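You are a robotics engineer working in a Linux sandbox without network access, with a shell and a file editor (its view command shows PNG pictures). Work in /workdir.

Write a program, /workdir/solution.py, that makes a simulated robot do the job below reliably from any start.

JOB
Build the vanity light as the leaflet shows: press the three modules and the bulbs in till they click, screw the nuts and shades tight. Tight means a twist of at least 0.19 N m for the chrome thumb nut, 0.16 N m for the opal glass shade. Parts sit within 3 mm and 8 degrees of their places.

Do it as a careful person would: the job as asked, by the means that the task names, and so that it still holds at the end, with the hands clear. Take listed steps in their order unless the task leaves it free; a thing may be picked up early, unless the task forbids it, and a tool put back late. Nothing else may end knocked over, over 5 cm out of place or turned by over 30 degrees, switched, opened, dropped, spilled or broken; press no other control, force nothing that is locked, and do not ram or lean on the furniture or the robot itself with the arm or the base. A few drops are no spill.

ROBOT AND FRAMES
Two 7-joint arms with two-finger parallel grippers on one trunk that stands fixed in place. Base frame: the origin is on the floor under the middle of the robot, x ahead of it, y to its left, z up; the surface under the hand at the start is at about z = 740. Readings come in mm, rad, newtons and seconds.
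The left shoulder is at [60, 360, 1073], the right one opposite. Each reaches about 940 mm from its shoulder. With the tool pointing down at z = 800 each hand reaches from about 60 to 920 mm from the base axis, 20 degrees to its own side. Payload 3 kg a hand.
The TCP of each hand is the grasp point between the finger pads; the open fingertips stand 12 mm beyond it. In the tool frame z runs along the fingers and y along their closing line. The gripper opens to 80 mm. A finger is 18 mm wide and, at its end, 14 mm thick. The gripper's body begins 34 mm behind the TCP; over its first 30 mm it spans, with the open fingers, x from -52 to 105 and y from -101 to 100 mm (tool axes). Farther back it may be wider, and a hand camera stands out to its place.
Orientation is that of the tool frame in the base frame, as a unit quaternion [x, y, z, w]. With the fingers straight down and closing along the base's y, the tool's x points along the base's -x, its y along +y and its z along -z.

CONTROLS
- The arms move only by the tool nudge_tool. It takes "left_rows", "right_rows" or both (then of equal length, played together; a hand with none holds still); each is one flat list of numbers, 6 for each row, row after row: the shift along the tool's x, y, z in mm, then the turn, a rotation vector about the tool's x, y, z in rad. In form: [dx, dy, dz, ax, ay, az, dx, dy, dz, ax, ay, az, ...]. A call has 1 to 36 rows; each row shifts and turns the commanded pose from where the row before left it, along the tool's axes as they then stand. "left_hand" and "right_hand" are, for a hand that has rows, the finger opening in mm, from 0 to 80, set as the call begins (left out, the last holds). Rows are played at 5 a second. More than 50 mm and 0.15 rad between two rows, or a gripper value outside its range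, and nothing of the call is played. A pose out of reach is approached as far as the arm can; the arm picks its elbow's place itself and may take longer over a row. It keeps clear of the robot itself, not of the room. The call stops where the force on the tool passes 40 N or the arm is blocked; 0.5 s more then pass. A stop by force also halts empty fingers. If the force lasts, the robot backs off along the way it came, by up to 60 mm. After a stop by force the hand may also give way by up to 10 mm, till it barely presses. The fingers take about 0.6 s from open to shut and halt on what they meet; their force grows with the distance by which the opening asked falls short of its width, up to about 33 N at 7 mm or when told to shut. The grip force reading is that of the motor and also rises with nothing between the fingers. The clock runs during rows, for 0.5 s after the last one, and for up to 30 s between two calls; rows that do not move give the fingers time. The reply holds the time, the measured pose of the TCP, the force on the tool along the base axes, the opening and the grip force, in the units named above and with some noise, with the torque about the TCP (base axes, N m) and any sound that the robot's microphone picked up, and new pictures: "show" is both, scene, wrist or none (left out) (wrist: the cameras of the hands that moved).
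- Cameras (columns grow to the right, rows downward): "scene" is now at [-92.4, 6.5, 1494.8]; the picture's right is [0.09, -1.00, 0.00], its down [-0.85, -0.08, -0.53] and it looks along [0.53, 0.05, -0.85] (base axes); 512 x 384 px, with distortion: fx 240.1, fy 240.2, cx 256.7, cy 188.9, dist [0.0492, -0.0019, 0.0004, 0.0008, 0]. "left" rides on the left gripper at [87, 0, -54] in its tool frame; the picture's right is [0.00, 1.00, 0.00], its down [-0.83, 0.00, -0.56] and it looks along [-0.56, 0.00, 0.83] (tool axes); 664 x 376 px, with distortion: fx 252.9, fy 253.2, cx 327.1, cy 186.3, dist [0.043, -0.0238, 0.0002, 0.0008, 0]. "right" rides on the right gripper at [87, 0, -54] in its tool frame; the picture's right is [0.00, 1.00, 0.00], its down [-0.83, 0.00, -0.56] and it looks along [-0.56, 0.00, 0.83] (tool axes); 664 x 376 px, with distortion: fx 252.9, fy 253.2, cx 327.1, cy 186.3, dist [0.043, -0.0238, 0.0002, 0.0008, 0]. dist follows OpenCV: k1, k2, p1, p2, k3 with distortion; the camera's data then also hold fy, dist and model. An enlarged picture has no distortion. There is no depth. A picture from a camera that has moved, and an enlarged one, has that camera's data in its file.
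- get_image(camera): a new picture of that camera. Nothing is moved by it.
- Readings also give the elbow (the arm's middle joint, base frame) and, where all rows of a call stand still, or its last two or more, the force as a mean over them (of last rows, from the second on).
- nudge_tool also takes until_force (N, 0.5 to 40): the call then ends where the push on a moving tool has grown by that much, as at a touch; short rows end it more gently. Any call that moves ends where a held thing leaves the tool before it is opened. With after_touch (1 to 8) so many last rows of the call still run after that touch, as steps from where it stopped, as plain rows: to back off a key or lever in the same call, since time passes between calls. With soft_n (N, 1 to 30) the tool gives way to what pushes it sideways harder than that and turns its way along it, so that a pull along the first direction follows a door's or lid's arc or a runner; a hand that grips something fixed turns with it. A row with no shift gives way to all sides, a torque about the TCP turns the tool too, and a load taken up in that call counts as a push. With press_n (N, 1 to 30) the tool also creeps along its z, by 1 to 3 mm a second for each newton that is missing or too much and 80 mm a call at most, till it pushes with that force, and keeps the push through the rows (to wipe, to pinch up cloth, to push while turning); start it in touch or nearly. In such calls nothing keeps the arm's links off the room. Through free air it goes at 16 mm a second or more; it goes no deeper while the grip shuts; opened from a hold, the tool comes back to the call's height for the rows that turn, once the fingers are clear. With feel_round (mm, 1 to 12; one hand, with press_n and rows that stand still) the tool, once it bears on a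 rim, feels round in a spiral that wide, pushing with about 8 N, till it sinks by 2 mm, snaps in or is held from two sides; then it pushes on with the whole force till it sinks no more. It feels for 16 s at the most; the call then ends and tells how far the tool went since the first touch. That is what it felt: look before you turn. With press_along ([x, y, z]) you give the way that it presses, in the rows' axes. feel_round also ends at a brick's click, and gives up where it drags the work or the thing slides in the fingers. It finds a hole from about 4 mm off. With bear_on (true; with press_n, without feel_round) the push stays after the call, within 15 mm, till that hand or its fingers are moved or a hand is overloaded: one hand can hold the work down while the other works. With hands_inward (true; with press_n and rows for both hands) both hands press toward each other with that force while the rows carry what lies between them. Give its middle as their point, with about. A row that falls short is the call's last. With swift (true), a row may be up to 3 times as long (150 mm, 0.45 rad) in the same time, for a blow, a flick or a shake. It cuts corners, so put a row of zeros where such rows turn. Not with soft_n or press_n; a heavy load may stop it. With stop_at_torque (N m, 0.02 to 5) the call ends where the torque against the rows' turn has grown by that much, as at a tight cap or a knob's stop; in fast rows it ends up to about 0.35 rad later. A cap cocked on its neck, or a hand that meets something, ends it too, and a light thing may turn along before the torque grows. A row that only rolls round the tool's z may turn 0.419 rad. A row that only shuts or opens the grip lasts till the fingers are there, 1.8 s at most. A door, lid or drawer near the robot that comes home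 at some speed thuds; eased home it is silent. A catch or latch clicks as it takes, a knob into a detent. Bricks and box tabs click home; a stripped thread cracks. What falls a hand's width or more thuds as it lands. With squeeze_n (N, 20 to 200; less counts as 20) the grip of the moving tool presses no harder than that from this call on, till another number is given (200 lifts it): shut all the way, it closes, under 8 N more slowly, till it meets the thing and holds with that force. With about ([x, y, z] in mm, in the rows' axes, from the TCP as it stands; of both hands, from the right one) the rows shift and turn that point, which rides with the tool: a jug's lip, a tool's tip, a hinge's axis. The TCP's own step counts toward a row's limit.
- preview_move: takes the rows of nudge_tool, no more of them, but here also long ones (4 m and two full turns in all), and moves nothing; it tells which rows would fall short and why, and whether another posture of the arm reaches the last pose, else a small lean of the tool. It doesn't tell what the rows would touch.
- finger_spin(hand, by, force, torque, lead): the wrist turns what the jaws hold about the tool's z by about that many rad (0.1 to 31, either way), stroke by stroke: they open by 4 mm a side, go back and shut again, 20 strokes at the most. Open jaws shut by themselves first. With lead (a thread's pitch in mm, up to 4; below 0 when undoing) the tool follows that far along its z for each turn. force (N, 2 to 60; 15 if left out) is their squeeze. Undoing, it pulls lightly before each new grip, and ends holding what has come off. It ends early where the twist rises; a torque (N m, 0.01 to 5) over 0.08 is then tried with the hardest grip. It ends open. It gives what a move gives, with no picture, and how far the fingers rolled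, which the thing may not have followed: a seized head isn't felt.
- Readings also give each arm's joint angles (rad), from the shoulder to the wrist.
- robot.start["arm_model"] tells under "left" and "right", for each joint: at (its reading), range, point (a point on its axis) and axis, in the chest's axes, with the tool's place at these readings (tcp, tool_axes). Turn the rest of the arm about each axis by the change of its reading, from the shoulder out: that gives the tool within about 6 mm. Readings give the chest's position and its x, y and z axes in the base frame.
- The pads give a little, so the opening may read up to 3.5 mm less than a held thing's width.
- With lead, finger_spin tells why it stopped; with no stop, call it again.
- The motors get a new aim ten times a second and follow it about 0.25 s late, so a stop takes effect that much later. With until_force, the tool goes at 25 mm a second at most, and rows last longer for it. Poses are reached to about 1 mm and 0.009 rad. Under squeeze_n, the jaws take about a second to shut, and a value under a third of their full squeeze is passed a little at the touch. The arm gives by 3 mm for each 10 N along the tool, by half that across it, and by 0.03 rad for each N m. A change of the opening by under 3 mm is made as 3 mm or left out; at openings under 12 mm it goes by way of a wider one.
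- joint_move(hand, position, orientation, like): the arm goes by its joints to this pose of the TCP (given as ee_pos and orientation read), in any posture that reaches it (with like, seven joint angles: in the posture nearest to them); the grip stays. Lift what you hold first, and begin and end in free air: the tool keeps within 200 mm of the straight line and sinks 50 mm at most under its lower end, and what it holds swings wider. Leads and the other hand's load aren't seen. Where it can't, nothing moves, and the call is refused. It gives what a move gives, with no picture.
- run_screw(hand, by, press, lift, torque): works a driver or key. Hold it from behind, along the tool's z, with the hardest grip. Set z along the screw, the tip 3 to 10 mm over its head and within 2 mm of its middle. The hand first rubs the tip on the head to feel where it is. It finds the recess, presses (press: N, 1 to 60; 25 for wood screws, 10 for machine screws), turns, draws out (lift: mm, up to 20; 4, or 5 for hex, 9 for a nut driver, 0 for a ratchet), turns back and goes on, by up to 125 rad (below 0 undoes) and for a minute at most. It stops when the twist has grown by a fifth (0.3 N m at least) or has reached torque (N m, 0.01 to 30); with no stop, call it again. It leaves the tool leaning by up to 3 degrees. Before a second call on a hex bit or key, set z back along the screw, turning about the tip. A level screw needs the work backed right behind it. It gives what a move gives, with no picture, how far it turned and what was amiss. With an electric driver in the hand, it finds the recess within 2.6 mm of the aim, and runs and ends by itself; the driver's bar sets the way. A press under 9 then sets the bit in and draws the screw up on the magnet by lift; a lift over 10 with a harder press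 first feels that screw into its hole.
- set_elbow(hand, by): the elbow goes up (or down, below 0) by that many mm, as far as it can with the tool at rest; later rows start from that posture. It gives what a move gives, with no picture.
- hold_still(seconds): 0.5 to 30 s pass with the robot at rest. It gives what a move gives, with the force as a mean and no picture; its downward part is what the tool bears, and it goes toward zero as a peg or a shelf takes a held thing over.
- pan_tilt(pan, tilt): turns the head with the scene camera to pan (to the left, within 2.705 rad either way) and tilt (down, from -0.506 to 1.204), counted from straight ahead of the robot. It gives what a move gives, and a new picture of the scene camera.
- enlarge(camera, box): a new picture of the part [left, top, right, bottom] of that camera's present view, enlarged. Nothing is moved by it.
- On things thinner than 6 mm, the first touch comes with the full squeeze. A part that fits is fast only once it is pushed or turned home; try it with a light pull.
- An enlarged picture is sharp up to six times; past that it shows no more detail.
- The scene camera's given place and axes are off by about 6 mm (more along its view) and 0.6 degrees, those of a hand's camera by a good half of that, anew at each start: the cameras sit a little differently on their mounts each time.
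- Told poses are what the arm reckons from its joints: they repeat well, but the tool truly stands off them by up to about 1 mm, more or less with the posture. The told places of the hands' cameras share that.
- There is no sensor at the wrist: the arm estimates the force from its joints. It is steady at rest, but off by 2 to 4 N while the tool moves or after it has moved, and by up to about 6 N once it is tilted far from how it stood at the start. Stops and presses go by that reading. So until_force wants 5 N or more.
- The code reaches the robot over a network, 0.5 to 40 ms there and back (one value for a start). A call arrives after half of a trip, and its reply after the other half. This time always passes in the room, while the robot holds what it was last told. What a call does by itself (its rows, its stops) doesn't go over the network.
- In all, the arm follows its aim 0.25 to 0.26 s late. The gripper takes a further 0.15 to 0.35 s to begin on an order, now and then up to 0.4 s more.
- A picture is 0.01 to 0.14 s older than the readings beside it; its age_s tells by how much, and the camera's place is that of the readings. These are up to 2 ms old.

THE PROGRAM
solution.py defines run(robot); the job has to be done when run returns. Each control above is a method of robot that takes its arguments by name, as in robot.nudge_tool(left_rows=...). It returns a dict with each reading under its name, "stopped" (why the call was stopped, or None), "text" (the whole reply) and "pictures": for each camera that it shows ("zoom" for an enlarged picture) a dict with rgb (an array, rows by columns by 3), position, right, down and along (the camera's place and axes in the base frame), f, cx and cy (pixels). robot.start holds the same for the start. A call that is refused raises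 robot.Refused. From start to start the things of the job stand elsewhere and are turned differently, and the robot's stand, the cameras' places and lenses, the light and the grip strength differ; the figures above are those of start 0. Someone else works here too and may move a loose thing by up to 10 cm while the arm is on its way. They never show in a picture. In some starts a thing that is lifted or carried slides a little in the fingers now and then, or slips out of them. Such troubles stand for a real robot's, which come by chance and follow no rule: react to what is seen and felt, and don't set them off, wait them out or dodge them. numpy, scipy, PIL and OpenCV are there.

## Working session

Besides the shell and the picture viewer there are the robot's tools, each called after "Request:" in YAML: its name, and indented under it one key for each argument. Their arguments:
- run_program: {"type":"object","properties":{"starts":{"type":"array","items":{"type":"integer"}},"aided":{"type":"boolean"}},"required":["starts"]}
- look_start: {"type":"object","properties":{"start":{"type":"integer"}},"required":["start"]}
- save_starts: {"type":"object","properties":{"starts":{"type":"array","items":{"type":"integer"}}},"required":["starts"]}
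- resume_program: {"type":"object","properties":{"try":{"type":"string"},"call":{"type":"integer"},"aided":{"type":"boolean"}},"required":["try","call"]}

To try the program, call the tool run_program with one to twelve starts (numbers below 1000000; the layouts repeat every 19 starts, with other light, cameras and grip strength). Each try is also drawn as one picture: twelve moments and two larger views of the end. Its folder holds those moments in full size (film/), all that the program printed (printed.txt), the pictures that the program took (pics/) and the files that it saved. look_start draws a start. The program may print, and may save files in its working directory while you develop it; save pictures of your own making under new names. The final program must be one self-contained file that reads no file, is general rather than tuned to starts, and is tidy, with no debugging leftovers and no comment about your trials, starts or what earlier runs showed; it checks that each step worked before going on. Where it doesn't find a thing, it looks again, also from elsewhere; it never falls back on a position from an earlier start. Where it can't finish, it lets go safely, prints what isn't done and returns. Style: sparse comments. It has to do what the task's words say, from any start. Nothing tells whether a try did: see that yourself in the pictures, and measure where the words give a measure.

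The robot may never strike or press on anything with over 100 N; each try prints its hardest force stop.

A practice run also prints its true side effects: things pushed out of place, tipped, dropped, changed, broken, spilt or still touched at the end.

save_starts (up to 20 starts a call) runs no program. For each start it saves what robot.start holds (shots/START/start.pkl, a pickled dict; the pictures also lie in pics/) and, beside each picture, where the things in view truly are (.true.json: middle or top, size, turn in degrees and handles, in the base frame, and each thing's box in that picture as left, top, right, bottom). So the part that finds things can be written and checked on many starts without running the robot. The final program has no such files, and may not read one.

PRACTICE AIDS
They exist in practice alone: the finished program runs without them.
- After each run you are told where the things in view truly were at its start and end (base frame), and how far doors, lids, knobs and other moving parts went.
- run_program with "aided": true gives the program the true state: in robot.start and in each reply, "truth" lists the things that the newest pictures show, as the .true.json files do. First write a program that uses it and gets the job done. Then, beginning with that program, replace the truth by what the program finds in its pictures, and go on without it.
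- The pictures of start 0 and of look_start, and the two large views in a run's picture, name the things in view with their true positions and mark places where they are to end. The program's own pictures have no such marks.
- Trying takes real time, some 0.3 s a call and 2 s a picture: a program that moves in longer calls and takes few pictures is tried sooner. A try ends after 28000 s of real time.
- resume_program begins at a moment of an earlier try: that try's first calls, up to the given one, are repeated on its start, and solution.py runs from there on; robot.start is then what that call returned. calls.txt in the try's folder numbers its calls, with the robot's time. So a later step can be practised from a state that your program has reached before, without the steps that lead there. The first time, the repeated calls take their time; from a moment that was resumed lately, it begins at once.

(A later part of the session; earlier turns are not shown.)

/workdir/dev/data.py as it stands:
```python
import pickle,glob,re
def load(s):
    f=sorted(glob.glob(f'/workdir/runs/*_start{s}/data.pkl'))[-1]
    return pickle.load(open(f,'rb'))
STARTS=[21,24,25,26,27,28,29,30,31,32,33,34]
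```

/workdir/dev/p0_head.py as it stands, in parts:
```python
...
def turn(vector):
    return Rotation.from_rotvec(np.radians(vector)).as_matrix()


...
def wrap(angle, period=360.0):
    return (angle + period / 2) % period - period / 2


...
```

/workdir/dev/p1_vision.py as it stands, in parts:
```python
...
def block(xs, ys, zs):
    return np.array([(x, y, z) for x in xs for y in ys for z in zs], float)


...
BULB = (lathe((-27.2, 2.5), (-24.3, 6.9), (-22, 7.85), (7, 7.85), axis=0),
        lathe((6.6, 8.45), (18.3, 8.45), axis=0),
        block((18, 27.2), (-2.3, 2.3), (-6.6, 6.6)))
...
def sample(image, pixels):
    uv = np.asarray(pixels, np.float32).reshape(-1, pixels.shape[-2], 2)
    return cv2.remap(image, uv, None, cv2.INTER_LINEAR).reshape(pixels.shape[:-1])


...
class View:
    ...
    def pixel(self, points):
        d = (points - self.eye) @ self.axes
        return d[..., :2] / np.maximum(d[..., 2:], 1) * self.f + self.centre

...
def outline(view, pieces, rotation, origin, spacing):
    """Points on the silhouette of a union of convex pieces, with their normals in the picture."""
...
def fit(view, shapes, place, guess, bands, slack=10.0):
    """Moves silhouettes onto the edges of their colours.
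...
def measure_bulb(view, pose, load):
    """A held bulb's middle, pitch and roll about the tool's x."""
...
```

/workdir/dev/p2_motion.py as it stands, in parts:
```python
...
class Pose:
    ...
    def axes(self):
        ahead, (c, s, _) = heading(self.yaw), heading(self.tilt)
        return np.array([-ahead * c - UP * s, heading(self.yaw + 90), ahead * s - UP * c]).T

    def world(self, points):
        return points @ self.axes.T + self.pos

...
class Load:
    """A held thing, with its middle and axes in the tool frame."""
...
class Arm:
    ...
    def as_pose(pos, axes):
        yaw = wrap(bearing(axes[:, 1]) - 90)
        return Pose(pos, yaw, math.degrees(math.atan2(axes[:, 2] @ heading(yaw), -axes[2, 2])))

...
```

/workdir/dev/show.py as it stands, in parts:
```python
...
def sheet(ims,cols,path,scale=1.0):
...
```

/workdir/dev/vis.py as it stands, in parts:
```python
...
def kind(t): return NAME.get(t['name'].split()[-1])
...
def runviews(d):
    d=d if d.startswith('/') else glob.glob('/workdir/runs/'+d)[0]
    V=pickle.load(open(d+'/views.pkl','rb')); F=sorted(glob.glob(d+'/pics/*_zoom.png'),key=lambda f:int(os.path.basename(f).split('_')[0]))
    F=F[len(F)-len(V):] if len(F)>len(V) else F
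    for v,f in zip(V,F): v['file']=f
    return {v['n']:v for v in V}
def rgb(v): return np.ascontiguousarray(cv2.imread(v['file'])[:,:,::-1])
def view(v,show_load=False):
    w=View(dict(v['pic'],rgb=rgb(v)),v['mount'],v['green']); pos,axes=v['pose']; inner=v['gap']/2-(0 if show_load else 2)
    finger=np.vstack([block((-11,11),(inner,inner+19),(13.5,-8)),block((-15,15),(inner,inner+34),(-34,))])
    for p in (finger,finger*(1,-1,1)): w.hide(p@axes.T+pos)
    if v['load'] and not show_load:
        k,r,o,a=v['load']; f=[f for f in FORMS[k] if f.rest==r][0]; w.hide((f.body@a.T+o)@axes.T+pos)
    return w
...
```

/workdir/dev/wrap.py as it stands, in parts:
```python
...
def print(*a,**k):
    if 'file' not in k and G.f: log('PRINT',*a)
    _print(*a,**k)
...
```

```bash
cd /workdir/dev && cat p5_job.py wrap.py build.py
```

```text
# ---------------------------------------------------------------- the job

RING_TOP = COVER_TOP + 8
BULB_TOP = SOCKET_TOP + 46
THREADS = {"nut": (1.0, 6, 0.19), "shade": (2.0, 3, 0.16)}  # pitch, turns, twist in N m


class Job(Cell):
    def __init__(self, robot):
        super().__init__(robot)
        self.open_sockets = list(SOCKETS)

    def arms_for(self, along, z):
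        point = self.bench.lamp.point(along, z)
        return [arm for arm in self.arms if arm.ease(Pose(point, bearing(point - arm.shoulder))) > 10]

    def line_up(self, arm, along, z, turns, first_contact, clear=SOCKET_TOP + 14):
        """Lowers the held part onto its seat till it touches. Returns the pose in which it would sit home."""
        lamp = self.bench.lamp
        seats = [Pose(lamp.point(along, z), lamp.yaw + turned).by_point(arm.load.offset) for turned in turns]
        seats.sort(key=lambda seat: abs(wrap(seat.yaw - arm.pose.yaw)) - 6 * min(arm.ease(seat), 40))
        above = clear - z + np.ptp(arm.load.points[:, 2]) / 2
        seat = self.travel(arm, [seat.raised(above) for seat in seats]).raised(-above)
        arm.sounds.clear()
        for height, step in ((first_contact + 10, 5), (first_contact + 6, 2), (first_contact + 3, 2), (-4, 2)):
            if arm.creep(seat.raised(height), step):
                break
        return seat

    @staticmethod
    def shortfall(arm, seat):
        return arm.actual.pos[2] - seat.pos[2]

    def feel_into(self, arm, seat, slack):
        """Makes sure that the held part has entered its seat to within slack of home."""
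        for radius in (3, 5):
            if self.shortfall(arm, seat) > slack and not arm.clicked:
                arm.feel(radius, 10)
        return self.shortfall(arm, seat) <= slack

    def click_in(self, arm, seat, slack):
        self.feel_into(arm, seat, slack)
        if not (arm.clicked or arm.press()):
            arm.feel(4, 10)
            if not (arm.clicked or arm.press()):
                if not arm.creep(arm.pose.raised(14), 1, 6):
                    raise Trouble(f"the {arm.load.thing.kind} did not click")
                arm.creep(seat.raised(-3), 1)
                arm.press()
        self.let_go(arm)

    def probe(self, arm, point, opening):
        """The height at which the fingertips meet something when they come down on a point."""
        pose = Pose(point + UP * FINGERTIP, arm.pose.yaw)
        arm.go(pose.at(max(arm.pose.pos[2], pose.pos[2] + 36)), opening=opening, rest=3)
        arm.creep(pose.raised(6)) or arm.creep(pose.raised(-10), 2)
        height = arm.actual.pos[2] - FINGERTIP
        arm.go(arm.pose.raised(36), step=15)
        return height

    def screw_tight(self, arm, seat):
        kind = arm.load.thing.kind
        lead, turns, needed = THREADS[kind]
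        if not self.feel_into(arm, seat, lead * turns + 4):
            raise Trouble(f"the {kind} did not find its thread")
        to_go, met = 2 * math.pi * turns + 1, 0.0
        while met < needed + 0.09 and to_go > -25:
            angle, resisted = arm.spin(float(np.clip(to_go, 3, 25)), lead, needed + 0.06)
            to_go -= max(angle, 3)
            z = seat.pos[2] + lead * max(to_go, 0) / (2 * math.pi)
            if not -1 < arm.actual.pos[2] - z < 3:
                arm.go(arm.pose.at(z + 1))
            if resisted or to_go <= 0:
                met = max(met, arm.wring(needed + 0.09))
        arm.go(arm.pose.raised(30), step=15)
        if met < needed + 0.03:
            raise Trouble(f"the {kind} did not come tight")

    def fit_module(self, kind):
        along, z = MODULE_PLACES[kind], TABLE + 8 + MODULES[kind][2] / 2
        arm = self.fetch(kind, partial(self.grips, arms=self.arms_for(along, z + 14), turns=(0, 180)))
        self.measure_lamp(arm, along, self.open_sockets)
        self.click_in(arm, self.line_up(arm, along, z, (0, 180), 5), 2.8)

    def fit_cover(self):
        arm = self.fetch("cover", partial(self.grips, arms=self.arms_for(0, COVER_TOP), turns=(0, 180)),
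                         partial(self.measure_lamp, along=0, sockets=self.open_sockets))
        seat = self.line_up(arm, 0, COVER_TOP - 15, (0, 180), 22)
        if not self.feel_into(arm, seat, 6):
            raise Trouble("the cover did not go over the sockets")
        arm.press(10)
        self.let_go(arm)
        self.bench.covered = True

    def fit_nut(self, along):
        z = COVER_TOP + 8
        arm = self.fetch("nut", partial(self.grips, arms=self.arms_for(along, z + 6), turns=ANY_TURN))
        self.measure_lamp(arm, along, self.open_sockets)
        self.screw_tight(arm, self.line_up(arm, along, z, (-90, 90), 15))
        if abs(self.probe(arm, self.bench.lamp.point(along, z + 8), 0) - z - 8) > 2.5:
            raise Trouble("the nut does not sit on the cover")
        self.bench.posts.append((along, 13, z + 8))

    def fit_ring(self, along):
        arm = self.fetch("ring", partial(self.grips, arms=self.arms_for(along, RING_TOP), turns=ANY_TURN))
        self.measure_lamp(arm, along, self.open_sockets)
        self.line_up(arm, along, RING_TOP - 4, (-90, 90), 22)
        self.let_go(arm, 14)
        if abs(self.probe(arm, self.bench.lamp.point(along, RING_TOP), 33) - RING_TOP) > 3:
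            raise Trouble("the ring does not lie on the cover")
        self.bench.posts.append((along, 22, RING_TOP))

    def hand_over(self, giver):
        """Passes a bulb to the other hand, which takes it by its tip. Returns that arm."""
        taker, load, relief = self.other(giver), giver.load, self.bench.relief()
        hand = hand_points(40)
        lamp = self.bench.lamp
        poses = [Pose(at_height(lamp.pos - (back, 0.5 * lamp.pos[1], 0), z), -90 * giver.side, 45)
                 for z in (850, 880, 920) for back in (150, 190, 230)]
        poses = [p for p in poses if all(
            arm.ease(q) > 30 and relief.clearance(q.world(hand), 24) > 10
            for arm, q in ((giver, p), (taker, replace(p, yaw=-p.yaw))))]
        meeting = self.travel(giver, [replace(p, tilt=-35) for p in poses])
        view = giver.snap(giver.actual.world(load.offset + (19, 0, 0)), 3.6, show_load=True)
        offset, pitch, roll, match = measure_bulb(view, giver.actual, load)
        if match < 0.5 or abs(pitch) > 15:
            raise Trouble("the bulb has shifted in the fingers")
        giver.go(replace(meeting, tilt=45))
        pos, axes = giver.sensed()
        middle, axes = pos + axes @ offset, axes @ turn([0, pitch, 0]) @ turn([roll, 0, 0])
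        along, yaw = axes[:, 0], -meeting.yaw
        grip = Pose(middle - along * max(19, offset[0] + 25), yaw,
                    math.degrees(math.atan2(along @ heading(yaw), -along[2])))
        self.travel(taker, [grip.by_point((0, 0, 90))], 34, alone=False)
        if any(taker.creep(grip.by_point((0, 0, back))) for back in (30, 8, 0)):
            taker.go(grip.by_point((0, 0, 90)))
            raise Trouble("the hands met")
        pos, tool = taker.sensed()
        taker.grip(0)
        if abs(taker.gap - 15) > 2.5:
            taker.grip(34)
            taker.go(grip.by_point((0, 0, 90)))
            raise Trouble("the second hand missed the bulb")
        taker.load = Load(load.thing, (middle - pos) @ tool * (1, 0, 1), tool.T @ axes, taker.gap)
        giver.load = None
        giver.grip(34)
        giver.go(giver.pose.by_point((0, 0, 110)), step=25)
        return taker

    def fit_bulb(self, along):
        z = SOCKET_TOP + 19
        givers = [self.other(arm) for arm in self.arms_for(along, z + 19)]
        arm = self.hand_over(self.fetch("bulb", partial(self.grips, arms=givers, turns=(180,), ahead=-8)))
        self.measure_lamp(arm, along, self.open_sockets)
        tab = bearing(arm.load.axes[:, 2] * (-1, 1, 1))
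        self.click_in(arm, self.line_up(arm, along, z, (-tab, 180 - tab), 9), 4)
        self.bench.posts.append((along, 9, BULB_TOP))

    def fit_shade(self, along):
        z = RING_TOP + 42
        arm = self.fetch("shade", partial(self.grips, arms=self.arms_for(along, z + 33), turns=ANY_TURN))
        self.measure_lamp(arm, along, self.open_sockets)
        self.screw_tight(arm, self.line_up(arm, along, z, (-90, 90), 14, BULB_TOP + 12))
        self.bench.posts.append((along, 27, z + 43))
        if abs(self.probe(arm, self.bench.lamp.point(along, z + 42.5), 40) - z - 42.5) > 2.5:
            raise Trouble("the shade does not sit on its ring")
        self.open_sockets.remove(along)

    def steps(self):
        steps = [(kind, partial(self.fit_module, kind)) for kind in MODULES] + [("cover", self.fit_cover)]
        for kind, fit_one, places in (("nut", self.fit_nut, STUDS), ("ring", self.fit_ring, SOCKETS),
                                      ("bulb", self.fit_bulb, SOCKETS), ("shade", self.fit_shade, SOCKETS)):
            steps += [(kind, partial(fit_one, along)) for along in places]
        return steps

    def attempt(self, step, tries=6):
        for _ in range(tries):
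            try:
                self.recover()
                step()
                return True
            except Trouble as trouble:
                print(f"{trouble}; trying again")
        return False

    def build(self):
        steps = self.steps()
        while steps and self.attempt(steps[0][1]):
            self.bench.wanted[steps.pop(0)[0]] -= 1
        self.attempt(lambda: [self.park(arm) for arm in self.arms])
        print("not fitted: " + ", ".join(kind for kind, _ in steps) if steps else "the vanity light is built")


def run(robot):
    Job(robot).build()


# ======== development wrapper
import pickle, time, traceback, os
np.set_printoptions(precision=1, suppress=True, linewidth=200)
NAME={'base':'base','cover':'cover','ring':'ring','module':'dimmer','carrier':'fuse','block':'terminal','nut':'nut','bulb':'bulb','shade':'shade'}
class G: n=0; t=0; truth=[]; views=[]; f=None; job=None; tag=[]
def log(*a):
    print(f"[{G.n} t{G.t:.0f}]",*a,file=G.f); G.f.flush()
def true(kind,p,far=1e9):
    c=[t for t in G.truth if NAME.get(t['name'].split()[-1])==kind and math.dist(t['centre'],p)<far]
    return min(c,key=lambda t:math.dist(t['centre'],p)) if c else None
class Proxy:
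    def __init__(s,r): s._r=r; s.start=r.start; s.Refused=r.Refused
    def __getattr__(s,name):
        def call(**k):
            G.n+=1
            try: r=getattr(s._r,name)(**k)
            except s._r.Refused as e:
                log('  . REFUSED',name,str(e)[:200]); raise
            if 'truth' in r: G.truth=r['truth']['things'] if isinstance(r['truth'],dict) else r['truth']
            if name=='preview_move':
                if 'every row is in reach' not in r['text']: log('  . preview',r['text'][:160].replace('\n',' '))
            elif name=='enlarge': G.pic=r['pictures']['zoom']
            elif 't' in r:
                G.t=r['t']; h=k.get('hand') or ('left' if 'left_rows' in k else 'right')
                o={a:b for a,b in k.items() if not a.endswith('rows') and a!='hand'}
                x={a:b for a,b in r.items() if not a.startswith(('left_','right_','chest','head','stops so','left joints','right joints','stopped in')) and a not in('t','text','pictures','stopped','truth')}
                log('  .',h[0],name[:6],r[h+'_ee_pos'],'F',r[h+'_force'],'g',r[h+'_finger_gap'],r[h+'_grip_force'],'q',np.array(r[h+'_joint angles']),(o or '') if name!='joint_move' else '',(r['stopped'] or '')[-70:],x or '')
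            return r
        return call
def hook(cls,name,after=None,before=None):
    f=getattr(cls,name)
    def g(*a,**k):
        if before: before(*a,**k)
        G.tag.append(name)
        try: r=f(*a,**k)
        finally: G.tag.pop()
        if after: after(r,*a,**k)
        return r
    setattr(cls,name,g)
def d_thing(t):
    if t is None: return 'NONE'
    s=f"{t.kind} {t.form.rest}{'' if t.face_up else ' DOWN'} {t.pos} yaw {t.yaw:.1f} sc {t.score:.2f}"; u=true(t.kind,t.pos,60)
    return s+(f" err {t.pos-u['centre']} {wrap(t.yaw-u['yaw'],180) if t.form.period else 0:.1f}" if u else '')
def d_pose(p): return f"{p.pos} y{p.yaw:.0f} t{p.tilt:.0f}"
def a_snap(v,arm,point,zoom,show_load=False):
    l=arm.load
    G.views.append(dict(n=G.n,pic={k:x for k,x in G.pic.items() if k!='rgb'},mount=arm.mount.copy(),green=arm.green,pose=arm.sensed(),gap=arm.gap,tag=list(G.tag),point=np.array(point),truth=G.truth,hand=arm.name,
        load=l and (l.thing.kind,l.thing.form.rest,l.offset,l.axes),lamp=G.job.bench.lamp and (G.job.bench.lamp.pos,G.job.bench.lamp.yaw),jpg=cv2.imencode('.png',G.pic['rgb'])[1] if 0 else None))
    inhand(arm)
def inhand(arm):
    l=arm.load
    if l:
        pos,axes=arm.sensed(); u=true(l.thing.kind,pos+axes@l.offset,40)
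        if u:
            e=l.offset-(u['centre']-pos)@axes
            log('  inhand',l.thing.kind,'err',e,'tilt',u['tilt'],'yaw',round(wrap(u['yaw']-arm.actual.yaw,180),1),'SLID' if np.abs(e).max()>2.3 else '')
hook(Arm,'snap',a_snap)
hook(Cell,'sight',lambda r,s,arm,*a:log('sight',arm.name,d_thing(r)))
hook(Cell,'choose',lambda p,s,*a:log('plan',p.arm.name,d_pose(p.grip),'open',p.opening,'room',p.room,'ease',round(p.arm.ease(p.grip)),'->',p.place and d_pose(p.place)))
hook(Cell,'pick',lambda r,s,t,p:log('picked',t.kind,'gap',p.arm.gap,p.arm.read('grip_force'),'offset',p.arm.load.offset))
def a_lamp(r,s,*a,**k):
    l=s.bench.lamp; u=true('base',l.pos); log('lamp',l.pos[:2],round(l.yaw,2),'true',u and (u['centre'],u['yaw']))
hook(Cell,'measure_lamp',a_lamp); hook(Cell,'calibrate',lambda r,s,arm:log('mount',arm.name,arm.mount,s.bench.lamp.pos,s.bench.lamp.yaw))
hook(Cell,'survey',lambda r,s:log('survey','; '.join(f"{t.kind[:3]}{t.pos[:2].astype(int)}{t.score:.2f}" for t in s.bench.things)))
hook(Job,'line_up',lambda seat,s,arm,*a:inhand(arm) or log('touch',arm.name,arm.load.thing.kind,'off',arm.actual.pos-seat.pos,'dyaw',round(arm.actual.yaw-seat.yaw,2),'yaw',round(seat.yaw)))
hook(Arm,'feel',lambda r,arm,*a:log('feel',arm.reply.get(f'the {arm.name} tool went since the first touch'),arm.reply['stopped'],arm.sounds))
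hook(Arm,'press',lambda r,arm,*a:log('press',r,arm.actual.pos,arm.sounds))
hook(Arm,'spin',lambda r,arm,*a:log('spin',r,arm.actual.pos,arm.reply['stopped'],arm.reply.get('heard')))
hook(Arm,'wring',lambda r,arm,*a:log('wring',round(r,2),arm.actual.pos,arm.reply.get('heard')))
hook(Job,'probe',lambda r,s,arm,p,o:log('probe',round(r-p[2],1)))
for nm in ('hand_over','read_label','put_down','recover','overview'): hook(Job if nm=='hand_over' else Cell,nm)
def wrapf(name):
    f=globals()[name]
    def g(*a,**k):
        r=f(*a,**k); log(name,*(np.round(x,2) for x in (r if isinstance(r,tuple) else (r,)))); return r
    globals()[name]=g
wrapf('print_on'); wrapf('measure_bulb')
_attempt=Job.attempt
def attempt(s,step,*a,**k):
    nm=f"{getattr(getattr(step,'func',step),'__name__','')}{getattr(step,'args','')}"
    log('=====',nm,'cpu',round(time.process_time()))
    robots=[a_.robot for a_ in s.arms]
    for a_ in s.arms: a_.robot=None
    try: pickle.dump(s.__dict__ if 0 else dump(s),open(f'state_{G.n}.pkl','wb'))
    except Exception as e: log('nopickle',e)
    for a_,r in zip(s.arms,robots): a_.robot=r
    return _attempt(s,step,*a,**k)
def th2(t): return t and (t.kind,FORMS[t.kind].index(t.form),t.pos,t.yaw,t.score,t.face_up)
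def th3(x): return x and Thing(FORMS[x[0]][x[1]],*x[2:])
def dump(s):
    import zlib
    b=dict(s.bench.__dict__); b['lamp']=th2(b['lamp']); b['things']=[th2(t) for t in b['things']]
    return zlib.compress(pickle.dumps(dict(bench=b,arms=[{k:getattr(a,k) for k in('mount','calibrated','green','lens','frame')} for a in s.arms],job={k:v for k,v in s.__dict__.items() if k not in('arms','bench','steps')})))
Job.attempt=attempt
_print=print
def print(*a,**k):
    if 'file' not in k and G.f: log('PRINT',*a)
    _print(*a,**k)
def run(robot):
    G.f=open('log.txt','w'); p=Proxy(robot)
    try:
        if RESUME:
            import zlib,base64
            st=pickle.loads(zlib.decompress(base64.b64decode(RESUME)))
            p.start=dict(robot.start); p.start['pictures']={h:dict(a['lens'],rgb=np.zeros((*a['frame'][::-1],3))) for h,a in zip(('left','right'),st['arms'])}
            if 'left_ee_pos' not in p.start: p.start.update({k:v for k,v in robot.hold_still(seconds=0.5).items() if k!='pictures'})
        job=G.job=Job(p)
        if RESUME:
            job.bench.__dict__.update(st['bench']); job.bench.lamp=th3(job.bench.lamp); job.bench.things=[th3(t) for t in job.bench.things]; job.__dict__.update(st['job'])
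            for a,d in zip(job.arms,st['arms']): a.__dict__.update(d)
        steps=job.steps(); left=dict(job.bench.wanted); keep=[]
        for k,f in reversed(steps):
            if left[k]>0: keep.insert(0,(k,f)); left[k]-=1
        job.steps=lambda:[(k,f) for k,f in keep if not ONLY or k in ONLY]
        if 'EXTRA' in globals(): EXTRA(job)
        job.build()
    except Exception:
        log(traceback.format_exc()[-900:]); _print(traceback.format_exc()[-200:])
    finally:
        log('END cpu',round(time.process_time())); pickle.dump(G.views,open('views.pkl','wb'))
#!/usr/bin/env python3
"""build.py final | dev [only=a,b] [resume=path] [extra=file]"""
import sys,pickle,base64,os
os.chdir('/workdir/dev')
src=''.join(open(f).read() for f in ('p0_head.py','p1_vision.py','p2_motion.py','p3_bench.py','p4_cell.py','p5_job.py'))
if sys.argv[1]=='dev':
    o=dict(a.split('=') for a in sys.argv[2:])
    src+=open('wrap.py').read()+f"\nONLY={o.get('only','').split(',') if 'only' in o else None}\n"
    src+="RESUME=%r\n"%(base64.b64encode(pickle.load(open(o['resume'],'rb'))).decode() if 'resume' in o else None)
    if 'extra' in o: src+=open(o['extra']).read()
open('/workdir/solution.py','w').write(src); compile(src,'s','exec'); print(len(src.splitlines()),'lines')
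```

```bash
cd /workdir/dev && ls && cat S L D && cat vis.py see.py ed.py && ls /workdir/runs | tail -14
```

```text
D
L
S
build.py
c1.py
data.py
e1.py
e10.py
e2.py
e3.py
e4.py
e5.py
e6.py
e7.py
e8.py
e9.py
ed.py
ev.py
left_cal0.npy
lib0.py
lib1.py
lib2.py
m1.py
m2.py
mont.py
mounts.pkl
old
p0_head.py
p1_vision.py
p2_motion.py
p3_bench.py
p4_cell.py
p5_job.py
q.py
right_cal0.npy
see.py
show.py
t1.py
t10.py
t11.py
t2.py
t3.py
t4.py
t5.py
t6.py
t7.py
t8.py
t9.py
v0.py
vis.py
wrap.py
#!/bin/bash
# S run-prefix : summary of the tries
for d in /workdir/runs/$1_start*; do echo "== $(basename $d)"; grep "PRINT\|SLID\|Traceback\|Error\|REFUSED\|passed its limit\|crack\|thud" $d/log.txt | grep -v "  \. [lr] .*PRINT" | sed 's/; trying again//; s/PRINT //' | cut -c1-130 | awk '{k=substr($0,index($0,"]")+1)} k!=p{print} {p=k}'; done
#!/bin/bash
# L run [from-pattern] : high-level log
grep -v "  \. " /workdir/runs/$1/log.txt | sed -n "/${2:-.}/,\$p" | sed 's/stopped in row [0-9]* (.* hand): //; s/; the commanded pose.*one//; s/the twist at the wrist //' | cut -c1-${W:-170}
#!/bin/bash
# D run from to : all lines of calls from..to
awk -v a=$2 -v b=$3 '{n=substr($1,2)+0} n>=a&&n<=b' /workdir/runs/$1/log.txt | sed "s/ommanded pose now lies on the row's line, as far along as the tool got/TOUCH/; s/; the commanded pose is now the measured one//; s/nudge_ //; s/the \(left\|right\) tool went since the first touch/went/" | cut -c1-${W:-200}
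import sys; sys.path.insert(0,'/workdir/dev')
exec(''.join(open('/workdir/dev/'+f).read() for f in ('p0_head.py','p1_vision.py','p2_motion.py','p3_bench.py','p4_cell.py','p5_job.py')))
from data import *
from show import sheet
np.set_printoptions(precision=2,suppress=True,linewidth=170)
def fingers(v,q,gap=80):
    p,R=q['pose']
    for s in (-1,1):
        pts=np.vstack([block((-11,11),(s*(gap/2-2),s*(gap/2+17)),(13.5,-8)),block((-15,15),(s*gap/2,s*(gap/2+32)),(-34,))])
        v.hide(pts@R.T+p)
def mk(q,mount=np.zeros(6)):
    v=View(q,mount); fingers(v,q); return v
def draw(img,v,t,col=(255,0,255)):
    R=turn([0,0,t.yaw]); pts,_=outline(v,t.form.pieces,R,t.pos,3.)
    for u in v.pixel(pts@R.T+t.pos).round().astype(int):
        if 0<=u[0]<img.shape[1] and 0<=u[1]<img.shape[0]: img[u[1],u[0]]=col
    u=v.pixel(t.pos).astype(int); cv2.putText(img,f"{t.kind[:3]} {t.form.rest[0]} {t.score:.2f}",(int(u[0])-20,int(u[1])-14),0,0.4,(255,255,0),1)
NAME={'base':'base','cover':'cover','ring':'ring','module':'dimmer','carrier':'fuse','block':'terminal','nut':'nut','bulb':'bulb','shade':'shade'}
def kind(t): return NAME.get(t['name'].split()[-1])
def mapimg(b):
    h=b.relief().heights; im=np.zeros(GRID+(3,),np.uint8); im[b.top]=(30,70,40)
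    im[h>0]=(200,140,60); im[h>7]=(230,230,90); im[h>27]=(120,160,255); im[h>50]=(255,255,255); im[(b.clutter>50)]=(255,60,60); im[b.tall]=(200,0,200)
    return np.ascontiguousarray(im[::-1,::-1])
import glob,pickle,os
def runviews(d):
    d=d if d.startswith('/') else glob.glob('/workdir/runs/'+d)[0]
    V=pickle.load(open(d+'/views.pkl','rb')); F=sorted(glob.glob(d+'/pics/*_zoom.png'),key=lambda f:int(os.path.basename(f).split('_')[0]))
    F=F[len(F)-len(V):] if len(F)>len(V) else F
    for v,f in zip(V,F): v['file']=f
    return {v['n']:v for v in V}
def rgb(v): return np.ascontiguousarray(cv2.imread(v['file'])[:,:,::-1])
def view(v,show_load=False):
    w=View(dict(v['pic'],rgb=rgb(v)),v['mount'],v['green']); pos,axes=v['pose']; inner=v['gap']/2-(0 if show_load else 2)
    finger=np.vstack([block((-11,11),(inner,inner+19),(13.5,-8)),block((-15,15),(inner,inner+34),(-34,))])
    for p in (finger,finger*(1,-1,1)): w.hide(p@axes.T+pos)
    if v['load'] and not show_load:
        k,r,o,a=v['load']; f=[f for f in FORMS[k] if f.rest==r][0]; w.hide((f.body@a.T+o)@axes.T+pos)
    return w
import zlib
def th3(x): return x and Thing(FORMS[x[0]][x[1]],*x[2:])
def bench_of(path):
    st=pickle.loads(zlib.decompress(pickle.load(open(path,'rb')))); b=Bench(); b.__dict__.update(st['bench']); b.lamp=th3(b.lamp); b.things=[th3(t) for t in b.things]; return b
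from vis import *
# see.py run n[:kind] ...
V=runviews(sys.argv[1]); ims=[]
for a in sys.argv[2:]:
    n,*k=a.split(':'); n=max(m for m in V if m<=int(n)); v=V[n]; img=rgb(v); w=view(v)
    for kk in k:
        if kk in FORMS:
            for t in detect(w,kk): draw(img,w,t); print(n,t.kind,t.form.rest,t.pos,round(t.yaw,1),round(t.score,2))
        else: ims.append(255*w.map(kk)*(0.3+0.7*w.valid))
    cv2.putText(img,f"{n} {v['tag'][-1] if v['tag'] else ''}",(5,15),0,0.5,(255,255,0),1); ims.append(img)
sheet(ims,2 if len(ims)<=4 else 3,'/tmp/a.png',1 if len(ims)<=4 else 0.7)
def sub(f,a,b):
    f='/workdir/dev/'+f
    s=open(f).read(); assert s.count(a)==1,(f,a,s.count(a)); open(f,'w').write(s.replace(a,b))
025_start4
025_start7
026_start10
026_start11
026_start12
026_start13
026_start14
026_start15
026_start16
026_start17
026_start18
026_start7
026_start8
026_start9
```

```bash
cd /workdir/dev && grep -h -A1 -B1 "measure_bulb" /workdir/runs/026_*/log.txt | grep -v "  \. " | head -80
```

```text
[469 t1126]   inhand bulb err [ 0.4 -0.4  0.2] tilt 126 yaw -18.0 
[469 t1126] measure_bulb [-7.8  0.   6.2] 4.1 -7.81 0.78
--
[535 t1236]   inhand bulb err [ 0.5 -0.2 -0.5] tilt 126 yaw 15.2 
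[535 t1236] measure_bulb [-8.5  0.   5.8] 4.08 9.66 0.87
--
[611 t1380]   inhand bulb err [-0.6 -0.3  0.2] tilt 126 yaw 0.7 
[611 t1380] measure_bulb [-7.3  0.   5.2] 4.35 4.04 0.91
--
[567 t1292]   inhand bulb err [ 0.5 -0.1  0. ] tilt 126 yaw 32.6 
[567 t1292] measure_bulb [-9.5  0.   7.3] 4.25 20.75 0.86
--
[617 t1368]   inhand bulb err [ 1.3 -0.9  0.8] tilt 126 yaw -0.2 
[617 t1368] measure_bulb [-7.2  0.   4.8] 4.7 1.79 0.89
--
[670 t1455]   inhand bulb err [ 1.4 -1.2  0.2] tilt 126 yaw 0.3 
[670 t1455] measure_bulb [-6.8  0.   5.8] 4.76 2.34 0.93
--
[466 t1079]   inhand bulb err [ 0.2 -1.3  0.7] tilt 125 yaw 20.6 
[466 t1079] measure_bulb [-8.5  0.   6.8] 3.47 14.47 0.9
--
[519 t1169]   inhand bulb err [ 0.6 -0.3 -0.1] tilt 126 yaw 1.9 
[519 t1169] measure_bulb [-5.8  0.   5.2] 4.67 2.49 0.93
--
[573 t1253]   inhand bulb err [ 0.3 -0.7  0.6] tilt 126 yaw 0.6 
[573 t1253] measure_bulb [-6.1  0.   5.2] 4.46 2.76 0.92
--
[464 t1042]   inhand bulb err [-1.1 -0.3 -0.1] tilt 126 yaw -0.9 
[464 t1042] measure_bulb [-5.7  0.   4.7] 4.4 -2.4 0.94
--
[559 t1222]   inhand bulb err [-0.5 -0.2 -0.7] tilt 126 yaw -19.0 
[559 t1222] measure_bulb [-9.4  0.   6.4] 4.52 -6.63 0.63
--
[612 t1300]   inhand bulb err [-0.1  0.9  0.7] tilt 126 yaw -1.0 
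[612 t1300] measure_bulb [-7.3  0.   6. ] 4.46 -3.71 0.73
--
[468 t1044]   inhand bulb err [0.2 0.3 0.5] tilt 126 yaw 82.7 
[468 t1044] measure_bulb [-9.   0.   6.6] 0.48 77.52 1.0
--
[521 t1126]   inhand bulb err [ 0.2 -0.2 -0.5] tilt 126 yaw -0.9 
[521 t1126] measure_bulb [-6.6  0.   5.6] 4.58 1.19 0.89
--
[576 t1218]   inhand bulb err [-0.3  0.1  0. ] tilt 126 yaw -1.7 
[576 t1218] measure_bulb [-5.6  0.   6.5] 4.45 -2.63 0.94
--
[433 t990]   inhand bulb err [-1.1  0.  -0.3] tilt 125 yaw -60.2 
[433 t990] measure_bulb [-9.5  0.   8. ] 4.13 -45.57 0.89
--
[484 t1073]   inhand bulb err [0.7 0.6 0.6] tilt 126 yaw -1.1 
[484 t1073] measure_bulb [-6.8  0.   4.7] 4.71 -0.63 0.94
--
[561 t1196]   inhand bulb err [-0.4 -0.6 -0.6] tilt 126 yaw 22.1 
[561 t1196] measure_bulb [-7.7  0.   4.8] 4.78 10.9 0.88
--
[484 t1077]   inhand bulb err [-3.6 -0.1  1.5] tilt 127 yaw -14.7 SLID
[484 t1077] measure_bulb [-7.7  0.   5.3] 3.56 -12.41 0.75
--
[534 t1153]   inhand bulb err [ 0.1  0.6 -0.2] tilt 126 yaw 89.1 
[534 t1153] measure_bulb [-6.7  0.   7. ] 5.51 88.32 0.76
--
[587 t1232]   inhand bulb err [-0.2  0.3 -0.5] tilt 126 yaw 21.0 
[587 t1232] measure_bulb [-7.2  0.   6.5] 4.1 12.01 0.88
--
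[660 t1373]   inhand bulb err [0.4 0.  2.8] tilt 118 yaw -10.0 SLID
[660 t1373] measure_bulb [-8.8  0.   3.8] -2.88 -3.84 0.81
--
[728 t1468]   inhand bulb err [-0.8 -0.9 -0. ] tilt 126 yaw 0.1 
[728 t1468] measure_bulb [-7.1  0.   5.3] 4.3 4.7 0.76
--
[463 t1094]   inhand bulb err [ -2.   -0.3 -15.1] tilt 156 yaw 2.7 SLID
[463 t1094] measure_bulb [-7.   0.   5.5] 0.13 48.97 0.21
[463 t1094] PRINT the bulb has shifted in the fingers; trying again
--
[487 t1130]   inhand bulb err [ 0.1 -0.1 -0.4] tilt 126 yaw -2.2 
[487 t1130] measure_bulb [-7.3  0.   5.7] 5.25 -4.13 0.94
--
[543 t1220]   inhand bulb err [ 0.3 -0.1  0.9] tilt 126 yaw 10.7 
[543 t1220] measure_bulb [-8.6  0.   5.2] 4.82 5.07 0.89
--
[624 t1348]   inhand bulb err [-0.6  0.1  0.1] tilt 126 yaw 20.7 
```

```bash
cd /workdir/dev && cat > t12.py <<'E'
from vis import *
def bulbs(pat):
    for d in sorted(glob.glob('/workdir/runs/'+pat)):
        if not os.path.exists(d+'/views.pkl'): continue
        for n,v in runviews(d).items():
            if v['tag'] and v['tag'][-1]=='hand_over' and v['load']:
                k,r,o,a=v['load']; pos,axes=v['pose']
                c=[t for t in v['truth'] if kind(t)=='bulb']
                u=min(c,key=lambda t:math.dist(t['centre'],pos)) if c else None
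                yield d,n,v,Load(None,o,a),Arm.as_pose(pos,axes),u
if __name__=='__main__':
    ims=[]
    for d,n,v,load,pose,u in bulbs(sys.argv[1]):
        w=view(v,True); off,pitch,roll,match=measure_bulb(w,pose,load)
        print(d[-8:],n,off,round(pitch,2),round(roll,1),round(match,2),pose.tilt,u)
        img=cv2.resize(rgb(v),None,fx=1,fy=1)
        R=pose.axes@turn([0,pitch,0])@turn([roll,0,0]); o=pose.world(off)
        pts,_=outline(w,BULB,R,o,3.)
        for q in w.pixel(pts@R.T+o).round().astype(int):
            if 0<=q[0]<img.shape[1] and 0<=q[1]<img.shape[0]: img[q[1],q[0]]=(255,0,255)
        ims.append(img)
        if len(ims)>=4: break
    sheet(ims,2,'/tmp/a.png',1.2)
E
python3 t12.py '026_start1[46]'
```

```text
_start14 468 [-9.04  0.    6.56] 0.48 77.5 1.0 -35.07734234843163 {'name': 'capsule bulb', 'centre': [380.0, 18.0, 840.0], 'size': [17.0, 17.0, 54.0], 'yaw': 173.0, 'tilt': 126, 'foot_top_z': [816.0, 864.0]}
_start14 521 [-6.56  0.    5.63] 4.58 1.2 0.89 -34.99816142427943 {'name': 'capsule bulb', 'centre': [379.0, 17.0, 840.0], 'size': [17.0, 17.0, 54.0], 'yaw': 89.0, 'tilt': 126, 'foot_top_z': [817.0, 863.0]}
_start14 576 [-5.64  0.    6.55] 4.45 -2.6 0.94 -35.15276043414995 {'name': 'capsule bulb', 'centre': [380.0, 17.0, 840.0], 'size': [17.0, 17.0, 54.0], 'yaw': 88.0, 'tilt': 126, 'foot_top_z': [817.0, 863.0]}
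_start16 433 [-9.48  0.    7.97] 4.13 -45.6 0.89 -34.8204265105514 {'name': 'capsule bulb', 'centre': [381.0, -1.0, 840.0], 'size': [17.0, 17.0, 54.0], 'yaw': -150.0, 'tilt': 125, 'foot_top_z': [814.0, 865.0]}
```

View /tmp/a.png

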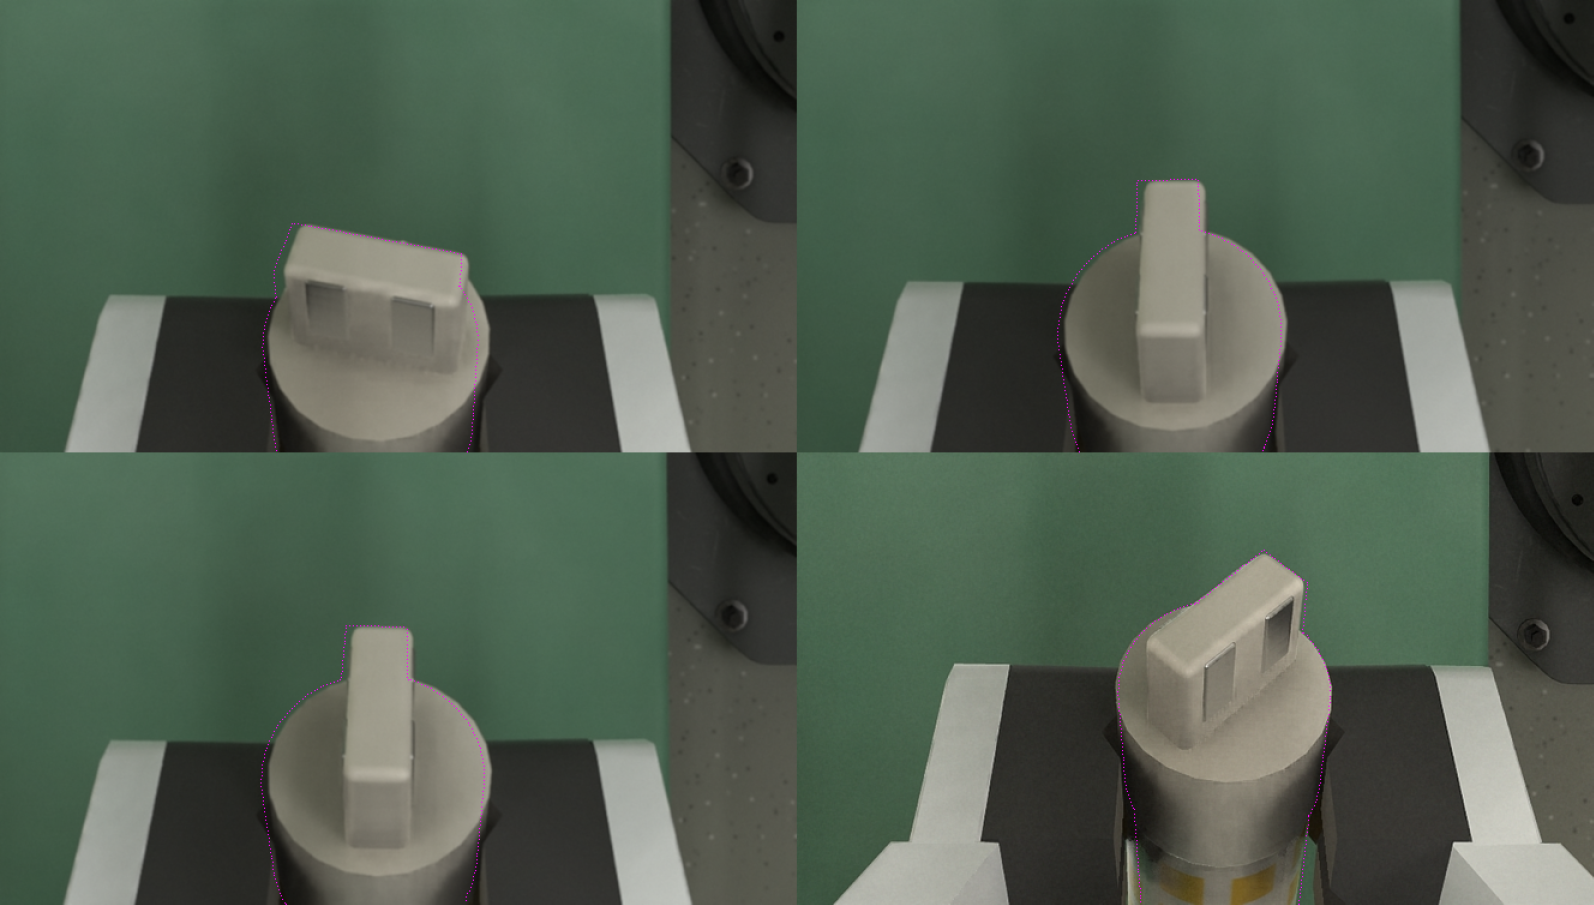

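```bash
cd /workdir/dev && cat > t13.py <<'E'
from t12 import *
import vis
data=[(d,n,view(v,True),load,pose,u) for d,n,v,load,pose,u in bulbs('026_*')]
def tab(w,t,r,end=27.2):
    return np.vstack([block((18,end-r),(-t,t),(-w+r,w-r)),block((18,end-r),(-t+r,t-r),(-w,w)),block((end,),(-t+r,t-r),(-w+r,w-r))])
B0=vis.BULB
for w,t,r in ((6.6,2.3,0),(6.5,2.3,0.5),(6.5,2.3,0.9),(6.2,2.2,0.5),(6.0,2.1,0.5)):
    vis.BULB=(B0[0],B0[1],tab(w,t,r)); rows=[]
    for d,n,w_,load,pose,u in data:
        if not u or u['tilt'] not in(125,126,127): continue
        off,pitch,roll,match=vis.measure_bulb(w_,pose,load)
        e=off-(u['centre']-pose.pos)@pose.axes
        rows.append((pitch,roll,match,e[0],e[2],wrap(u['yaw']-pose.yaw,180)))
    rows=np.array(rows); print(w,t,r,'pitch',rows[:,0].mean().round(2),rows[:,0].std().round(2),'match',rows[:,2].mean().round(2),'err',rows[:,3:5].mean(0),rows[:,3:5].std(0)); print('   ',np.sort(rows[:,0]).round(1))
print(rows[np.argsort(rows[:,5])][:,[1,5]].T.round(0))
E
time python3 t13.py
```

```text
6.6 2.3 0 pitch 4.31 0.89 match 0.87 err [0.29 0.01] [1.37 0.82]
    [0.5 3.5 3.6 4.1 4.1 4.1 4.1 4.2 4.3 4.4 4.4 4.4 4.5 4.5 4.5 4.6 4.7 4.7 4.7 4.7 4.8 4.8 4.8 5.2 5.5]
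6.5 2.3 0.5 pitch 1.23 0.4 match 0.93 err [ 0.12 -0.52] [1.14 0.79]
    [0.3 0.7 0.8 0.8 0.9 0.9 0.9 1.  1.1 1.1 1.1 1.2 1.3 1.3 1.3 1.4 1.5 1.5 1.5 1.5 1.6 1.6 1.7 1.7 2.1]
6.5 2.3 0.9 pitch -1.15 0.66 match 0.91 err [ 0.05 -0.93] [1.08 0.68]
    [-2.3 -1.8 -1.8 -1.7 -1.7 -1.6 -1.6 -1.5 -1.5 -1.5 -1.4 -1.4 -1.3 -1.2 -1.2 -1.1 -1.  -1.  -1.  -0.9 -0.7 -0.7  0.3  0.3  0.3]
6.2 2.2 0.5 pitch -0.52 0.62 match 0.89 err [ 0.13 -0.88] [1.07 0.69]
    [-1.8 -1.3 -1.2 -1.  -0.9 -0.8 -0.8 -0.8 -0.8 -0.7 -0.7 -0.7 -0.6 -0.6 -0.5 -0.4 -0.3 -0.3 -0.3 -0.3 -0.3 -0.3  0.1  1.1  1.1]
6.0 2.1 0.5 pitch -1.66 1.25 match 0.84 err [-0.13 -0.84] [1.   0.71]
    [-3.2 -2.8 -2.5 -2.3 -2.3 -2.3 -2.2 -2.2 -2.2 -2.1 -2.1 -2.  -2.  -2.  -1.9 -1.8 -1.8 -1.8 -1.7 -1.7 -1.6 -1.4  0.5  0.7  3. ]
[[-47. -11. -11. -17.  -8.  -6.  -6.  -9.  -7.   8.  -4.   9.  -2.   7.   8.   7.   8.  13.  18.  13.  15.  15.  25.  77.  88.]
 [-60. -19. -18. -15.  -2.  -2.  -1.  -1.  -1.  -1.  -0.   0.   0.   1.   1.   2.  11.  15.  21.  21.  21.  22.  33.  83.  89.]]
real	0m9.031s
user	0m8.963s
sys	0m0.163s
```

```bash
cd /workdir/dev && cat > t13.py <<'E'
from t12 import *
import vis
data=[(d,n,view(v,True),load,pose,u) for d,n,v,load,pose,u in bulbs('02[456]_*')]
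def tab(w,t,r,end=27.2):
    return np.vstack([block((18,end-r),(-t,t),(-w+r,w-r)),block((18,end-r),(-t+r,t-r),(-w,w)),block((end,),(-t+r,t-r),(-w+r,w-r))])
B0=vis.BULB
for w,t,r in ((6.5,2.3,0.5),(6.5,2.4,0.5),(6.5,2.5,0.5),(6.5,2.6,0.5)):
    vis.BULB=(B0[0],B0[1],tab(w,t,r)); rows=[]
    for d,n,w_,load,pose,u in data:
        if not u or u['tilt'] not in(125,126,127): continue
        off,pitch,roll,match=vis.measure_bulb(w_,pose,load)
        e=off-(u['centre']-pose.pos)@pose.axes
        y=math.radians(wrap(u['yaw']-pose.yaw,180))
        rows.append((pitch,roll,match,e[0],e[2],math.degrees(math.atan(math.tan(y)*math.cos(math.radians(54))))))
    rows=np.array(rows); print(w,t,r,'pitch',rows[:,0].mean().round(2),rows[:,0].std().round(2),'match',rows[:,2].mean().round(2),'err',rows[:,3:5].mean(0),rows[:,3:5].std(0),'roll err',wrap(rows[:,1]-rows[:,5],180).std())
    print(rows[np.argsort(rows[:,5])][:,[1,5]].T.round(0).astype(int))
E
time python3 t13.py
```

```text
6.5 2.3 0.5 pitch 1.22 0.45 match 0.91 err [ 0.23 -0.54] [1.12 0.94] roll err 2.9326365433854247
[[-47 -28  -9  -9  -7 -12 -13  -7  -4  -3   0  -3  -5  -3  -8   0  -2   2   6   3   3   4   6   4   5  11   7   9  16  11  13  12  23  59  78  88]
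 [-46 -27 -11 -11 -10 -10  -9  -1  -1  -1  -1  -1  -1  -1  -1  -1   0   0   0   0   0   0   1   1   6   9  10  11  12  13  13  13  21  58  78  89]]
6.5 2.4 0.5 pitch 1.26 0.44 match 0.9 err [-0.22 -0.13] [1.08 0.87] roll err 2.5052278872148377
[[-46 -28  -8  -8  -7 -11 -12  -5  -4  -3  -1  -2  -4  -3  -3   2  -2   2   4   2   3   4   6   3   5  11   6   8  17  10  13  11  22  59  77  88]
 [-46 -27 -11 -11 -10 -10  -9  -1  -1  -1  -1  -1  -1  -1  -1  -1   0   0   0   0   0   0   1   1   6   9  10  11  12  13  13  13  21  58  78  89]]
6.5 2.5 0.5 pitch 1.26 0.47 match 0.87 err [-0.81  0.38] [1.05 0.88] roll err 2.440233352191828
[[-46 -27  -7  -8  -6 -10 -12  -4  -4  -3  -3   0  -3  -2  -3   1  -2   0   4   1   2   3   5   2   5  10   6   5  16  10  13  11  21  59  77  88]
 [-46 -27 -11 -11 -10 -10  -9  -1  -1  -1  -1  -1  -1  -1  -1  -1   0   0   0   0   0   0   1   1   6   9  10  11  12  13  13  13  21  58  78  89]]
6.5 2.6 0.5 pitch 1.15 0.57 match 0.82 err [-1.1   0.61] [1.04 0.96] roll err 2.504906309606201
[[-47 -27  -6  -7  -5  -9 -11  -5  -3  -2  -2  -1  -2  -2  -3   1  -2   1   3   2   3   3   4   2   4   8   5   6  15  15  13  17  22  59  77  88]
 [-46 -27 -11 -11 -10 -10  -9  -1  -1  -1  -1  -1  -1  -1  -1  -1   0   0   0   0   0   0   1   1   6   9  10  11  12  13  13  13  21  58  78  89]]
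real	0m10.354s
user	0m10.230s
sys	0m0.279s
```

```bash
cd /workdir/dev && cat > t13.py <<'E'
from t12 import *
import vis
data=[(d,n,view(v,True),load,pose,u) for d,n,v,load,pose,u in bulbs('02[456]_*')]
def tab(w,t,r,end=27.2):
    return np.vstack([block((18,end-r),(-t,t),(-w+r,w-r)),block((18,end-r),(-t+r,t-r),(-w,w)),block((end,),(-t+r,t-r),(-w+r,w-r))])
B0=vis.BULB
vis.BULB=BULB=(B0[0],B0[1],tab(6.5,2.35,0.5))
def measure_bulb(view, pose, load, half=3.2, L=5):
    def place(x):
        return pose.axes @ turn([0, x[2], 0]) @ turn([x[3], 0, 0]), pose.world(np.array([x[0], x[4], x[1]]))
    def crispness(roll):
        rotation, origin = place(np.r_[x[:3], roll, x[4]])
        face = block((26.9,), np.linspace(-half, half, 45), np.linspace(-L, L, 40)).reshape(45, 40, 3)
        light = sample(view.light, view.pixel(face @ rotation.T + origin))
        return np.abs(np.diff(light.mean(1))).__pow__(2).sum()
    fits = [fit(view, [("bulb", BULB)], place, [load.offset[0], load.offset[2], 0, roll, 0],
                (3, 2, 1.5, 1, 0.7, 0.5), (3, 2, 4, 40, 1)) for roll in range(-75, 100, 30)]
    x, shares = max(fits, key=lambda f: f[1][0, 0])
    return x[3], max(x[3] + np.arange(-9, 9.1, 0.5), key=crispness)
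for half,L in ((3.2,5),(2.8,5.3),(3.6,4.5)):
    rows=[]
    for d,n,w_,load,pose,u in data:
        if not u or u['tilt'] not in(125,126,127): continue
        r0,r1=measure_bulb(w_,pose,load,half,L)
        y=math.radians(wrap(u['yaw']-pose.yaw,180))
        rows.append((r0,r1,math.degrees(math.atan(math.tan(y)*math.cos(math.radians(54))))))
    rows=np.array(rows); print(half,L,wrap(rows[:,0]-rows[:,2],180).std(),wrap(rows[:,1]-rows[:,2],180).std())
    print(rows[np.argsort(rows[:,2])].T.round(0).astype(int))
E
time python3 t13.py
```

```text
3.2 5 2.818723020472049 0.44997554910409965
[[ -46  -28   -9   -8   -7  -12  -12   -7   -4   -3   -1   -1   -4   -3   -4    2   -2    2    5    2    3    4    7    4    5   11    7    5   16   11   13   12   23
    60 -102   88]
 [ -46  -27  -11  -10  -11  -10   -8   -2   -2   -1   -1    0   -1    0   -1   -1   -1   -1    0    0    0    0    1    1    6    9    9   11   12   12   12   13   21
    60 -102   88]
 [ -46  -27  -11  -11  -10  -10   -9   -1   -1   -1   -1   -1   -1   -1   -1   -1    0    0    0    0    0    0    1    1    6    9   10   11   12   13   13   13   21
    58   78   89]]
2.8 5.3 2.818723020472049 0.42364473593423896
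[[ -46  -28   -9   -8   -7  -12  -12   -7   -4   -3   -1   -1   -4   -3   -4    2   -2    2    5    2    3    4    7    4    5   11    7    5   16   11   13   12   23
    60 -102   88]
 [ -46  -27  -11  -11  -11  -10   -9   -2   -2   -1   -1    0   -1    0   -1   -1   -1   -1    0    0    0    0    1    1    6    9    9   12   12   12   12   13   21
    60 -102   88]
 [ -46  -27  -11  -11  -10  -10   -9   -1   -1   -1   -1   -1   -1   -1   -1   -1    0    0    0    0    0    0    1    1    6    9   10   11   12   13   13   13   21
    58   78   89]]
3.6 4.5 2.818723020472049 0.5014659761264616
[[ -46  -28   -9   -8   -7  -12  -12   -7   -4   -3   -1   -1   -4   -3   -4    2   -2    2    5    2    3    4    7    4    5   11    7    5   16   11   13   12   23
    60 -102   88]
 [ -47  -27  -11  -10  -11  -10   -9   -2   -2   -1   -1    0   -1    0   -1   -1   -1   -1    1    0    0    0    1    1    6    9    9   11   12   12   12   13   21
    60 -102   88]
 [ -46  -27  -11  -11  -10  -10   -9   -1   -1   -1   -1   -1   -1   -1   -1   -1    0    0    0    0    0    0    1    1    6    9   10   11   12   13   13   13   21
    58   78   89]]
real	0m10.886s
user	0m10.814s
sys	0m0.232s
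```

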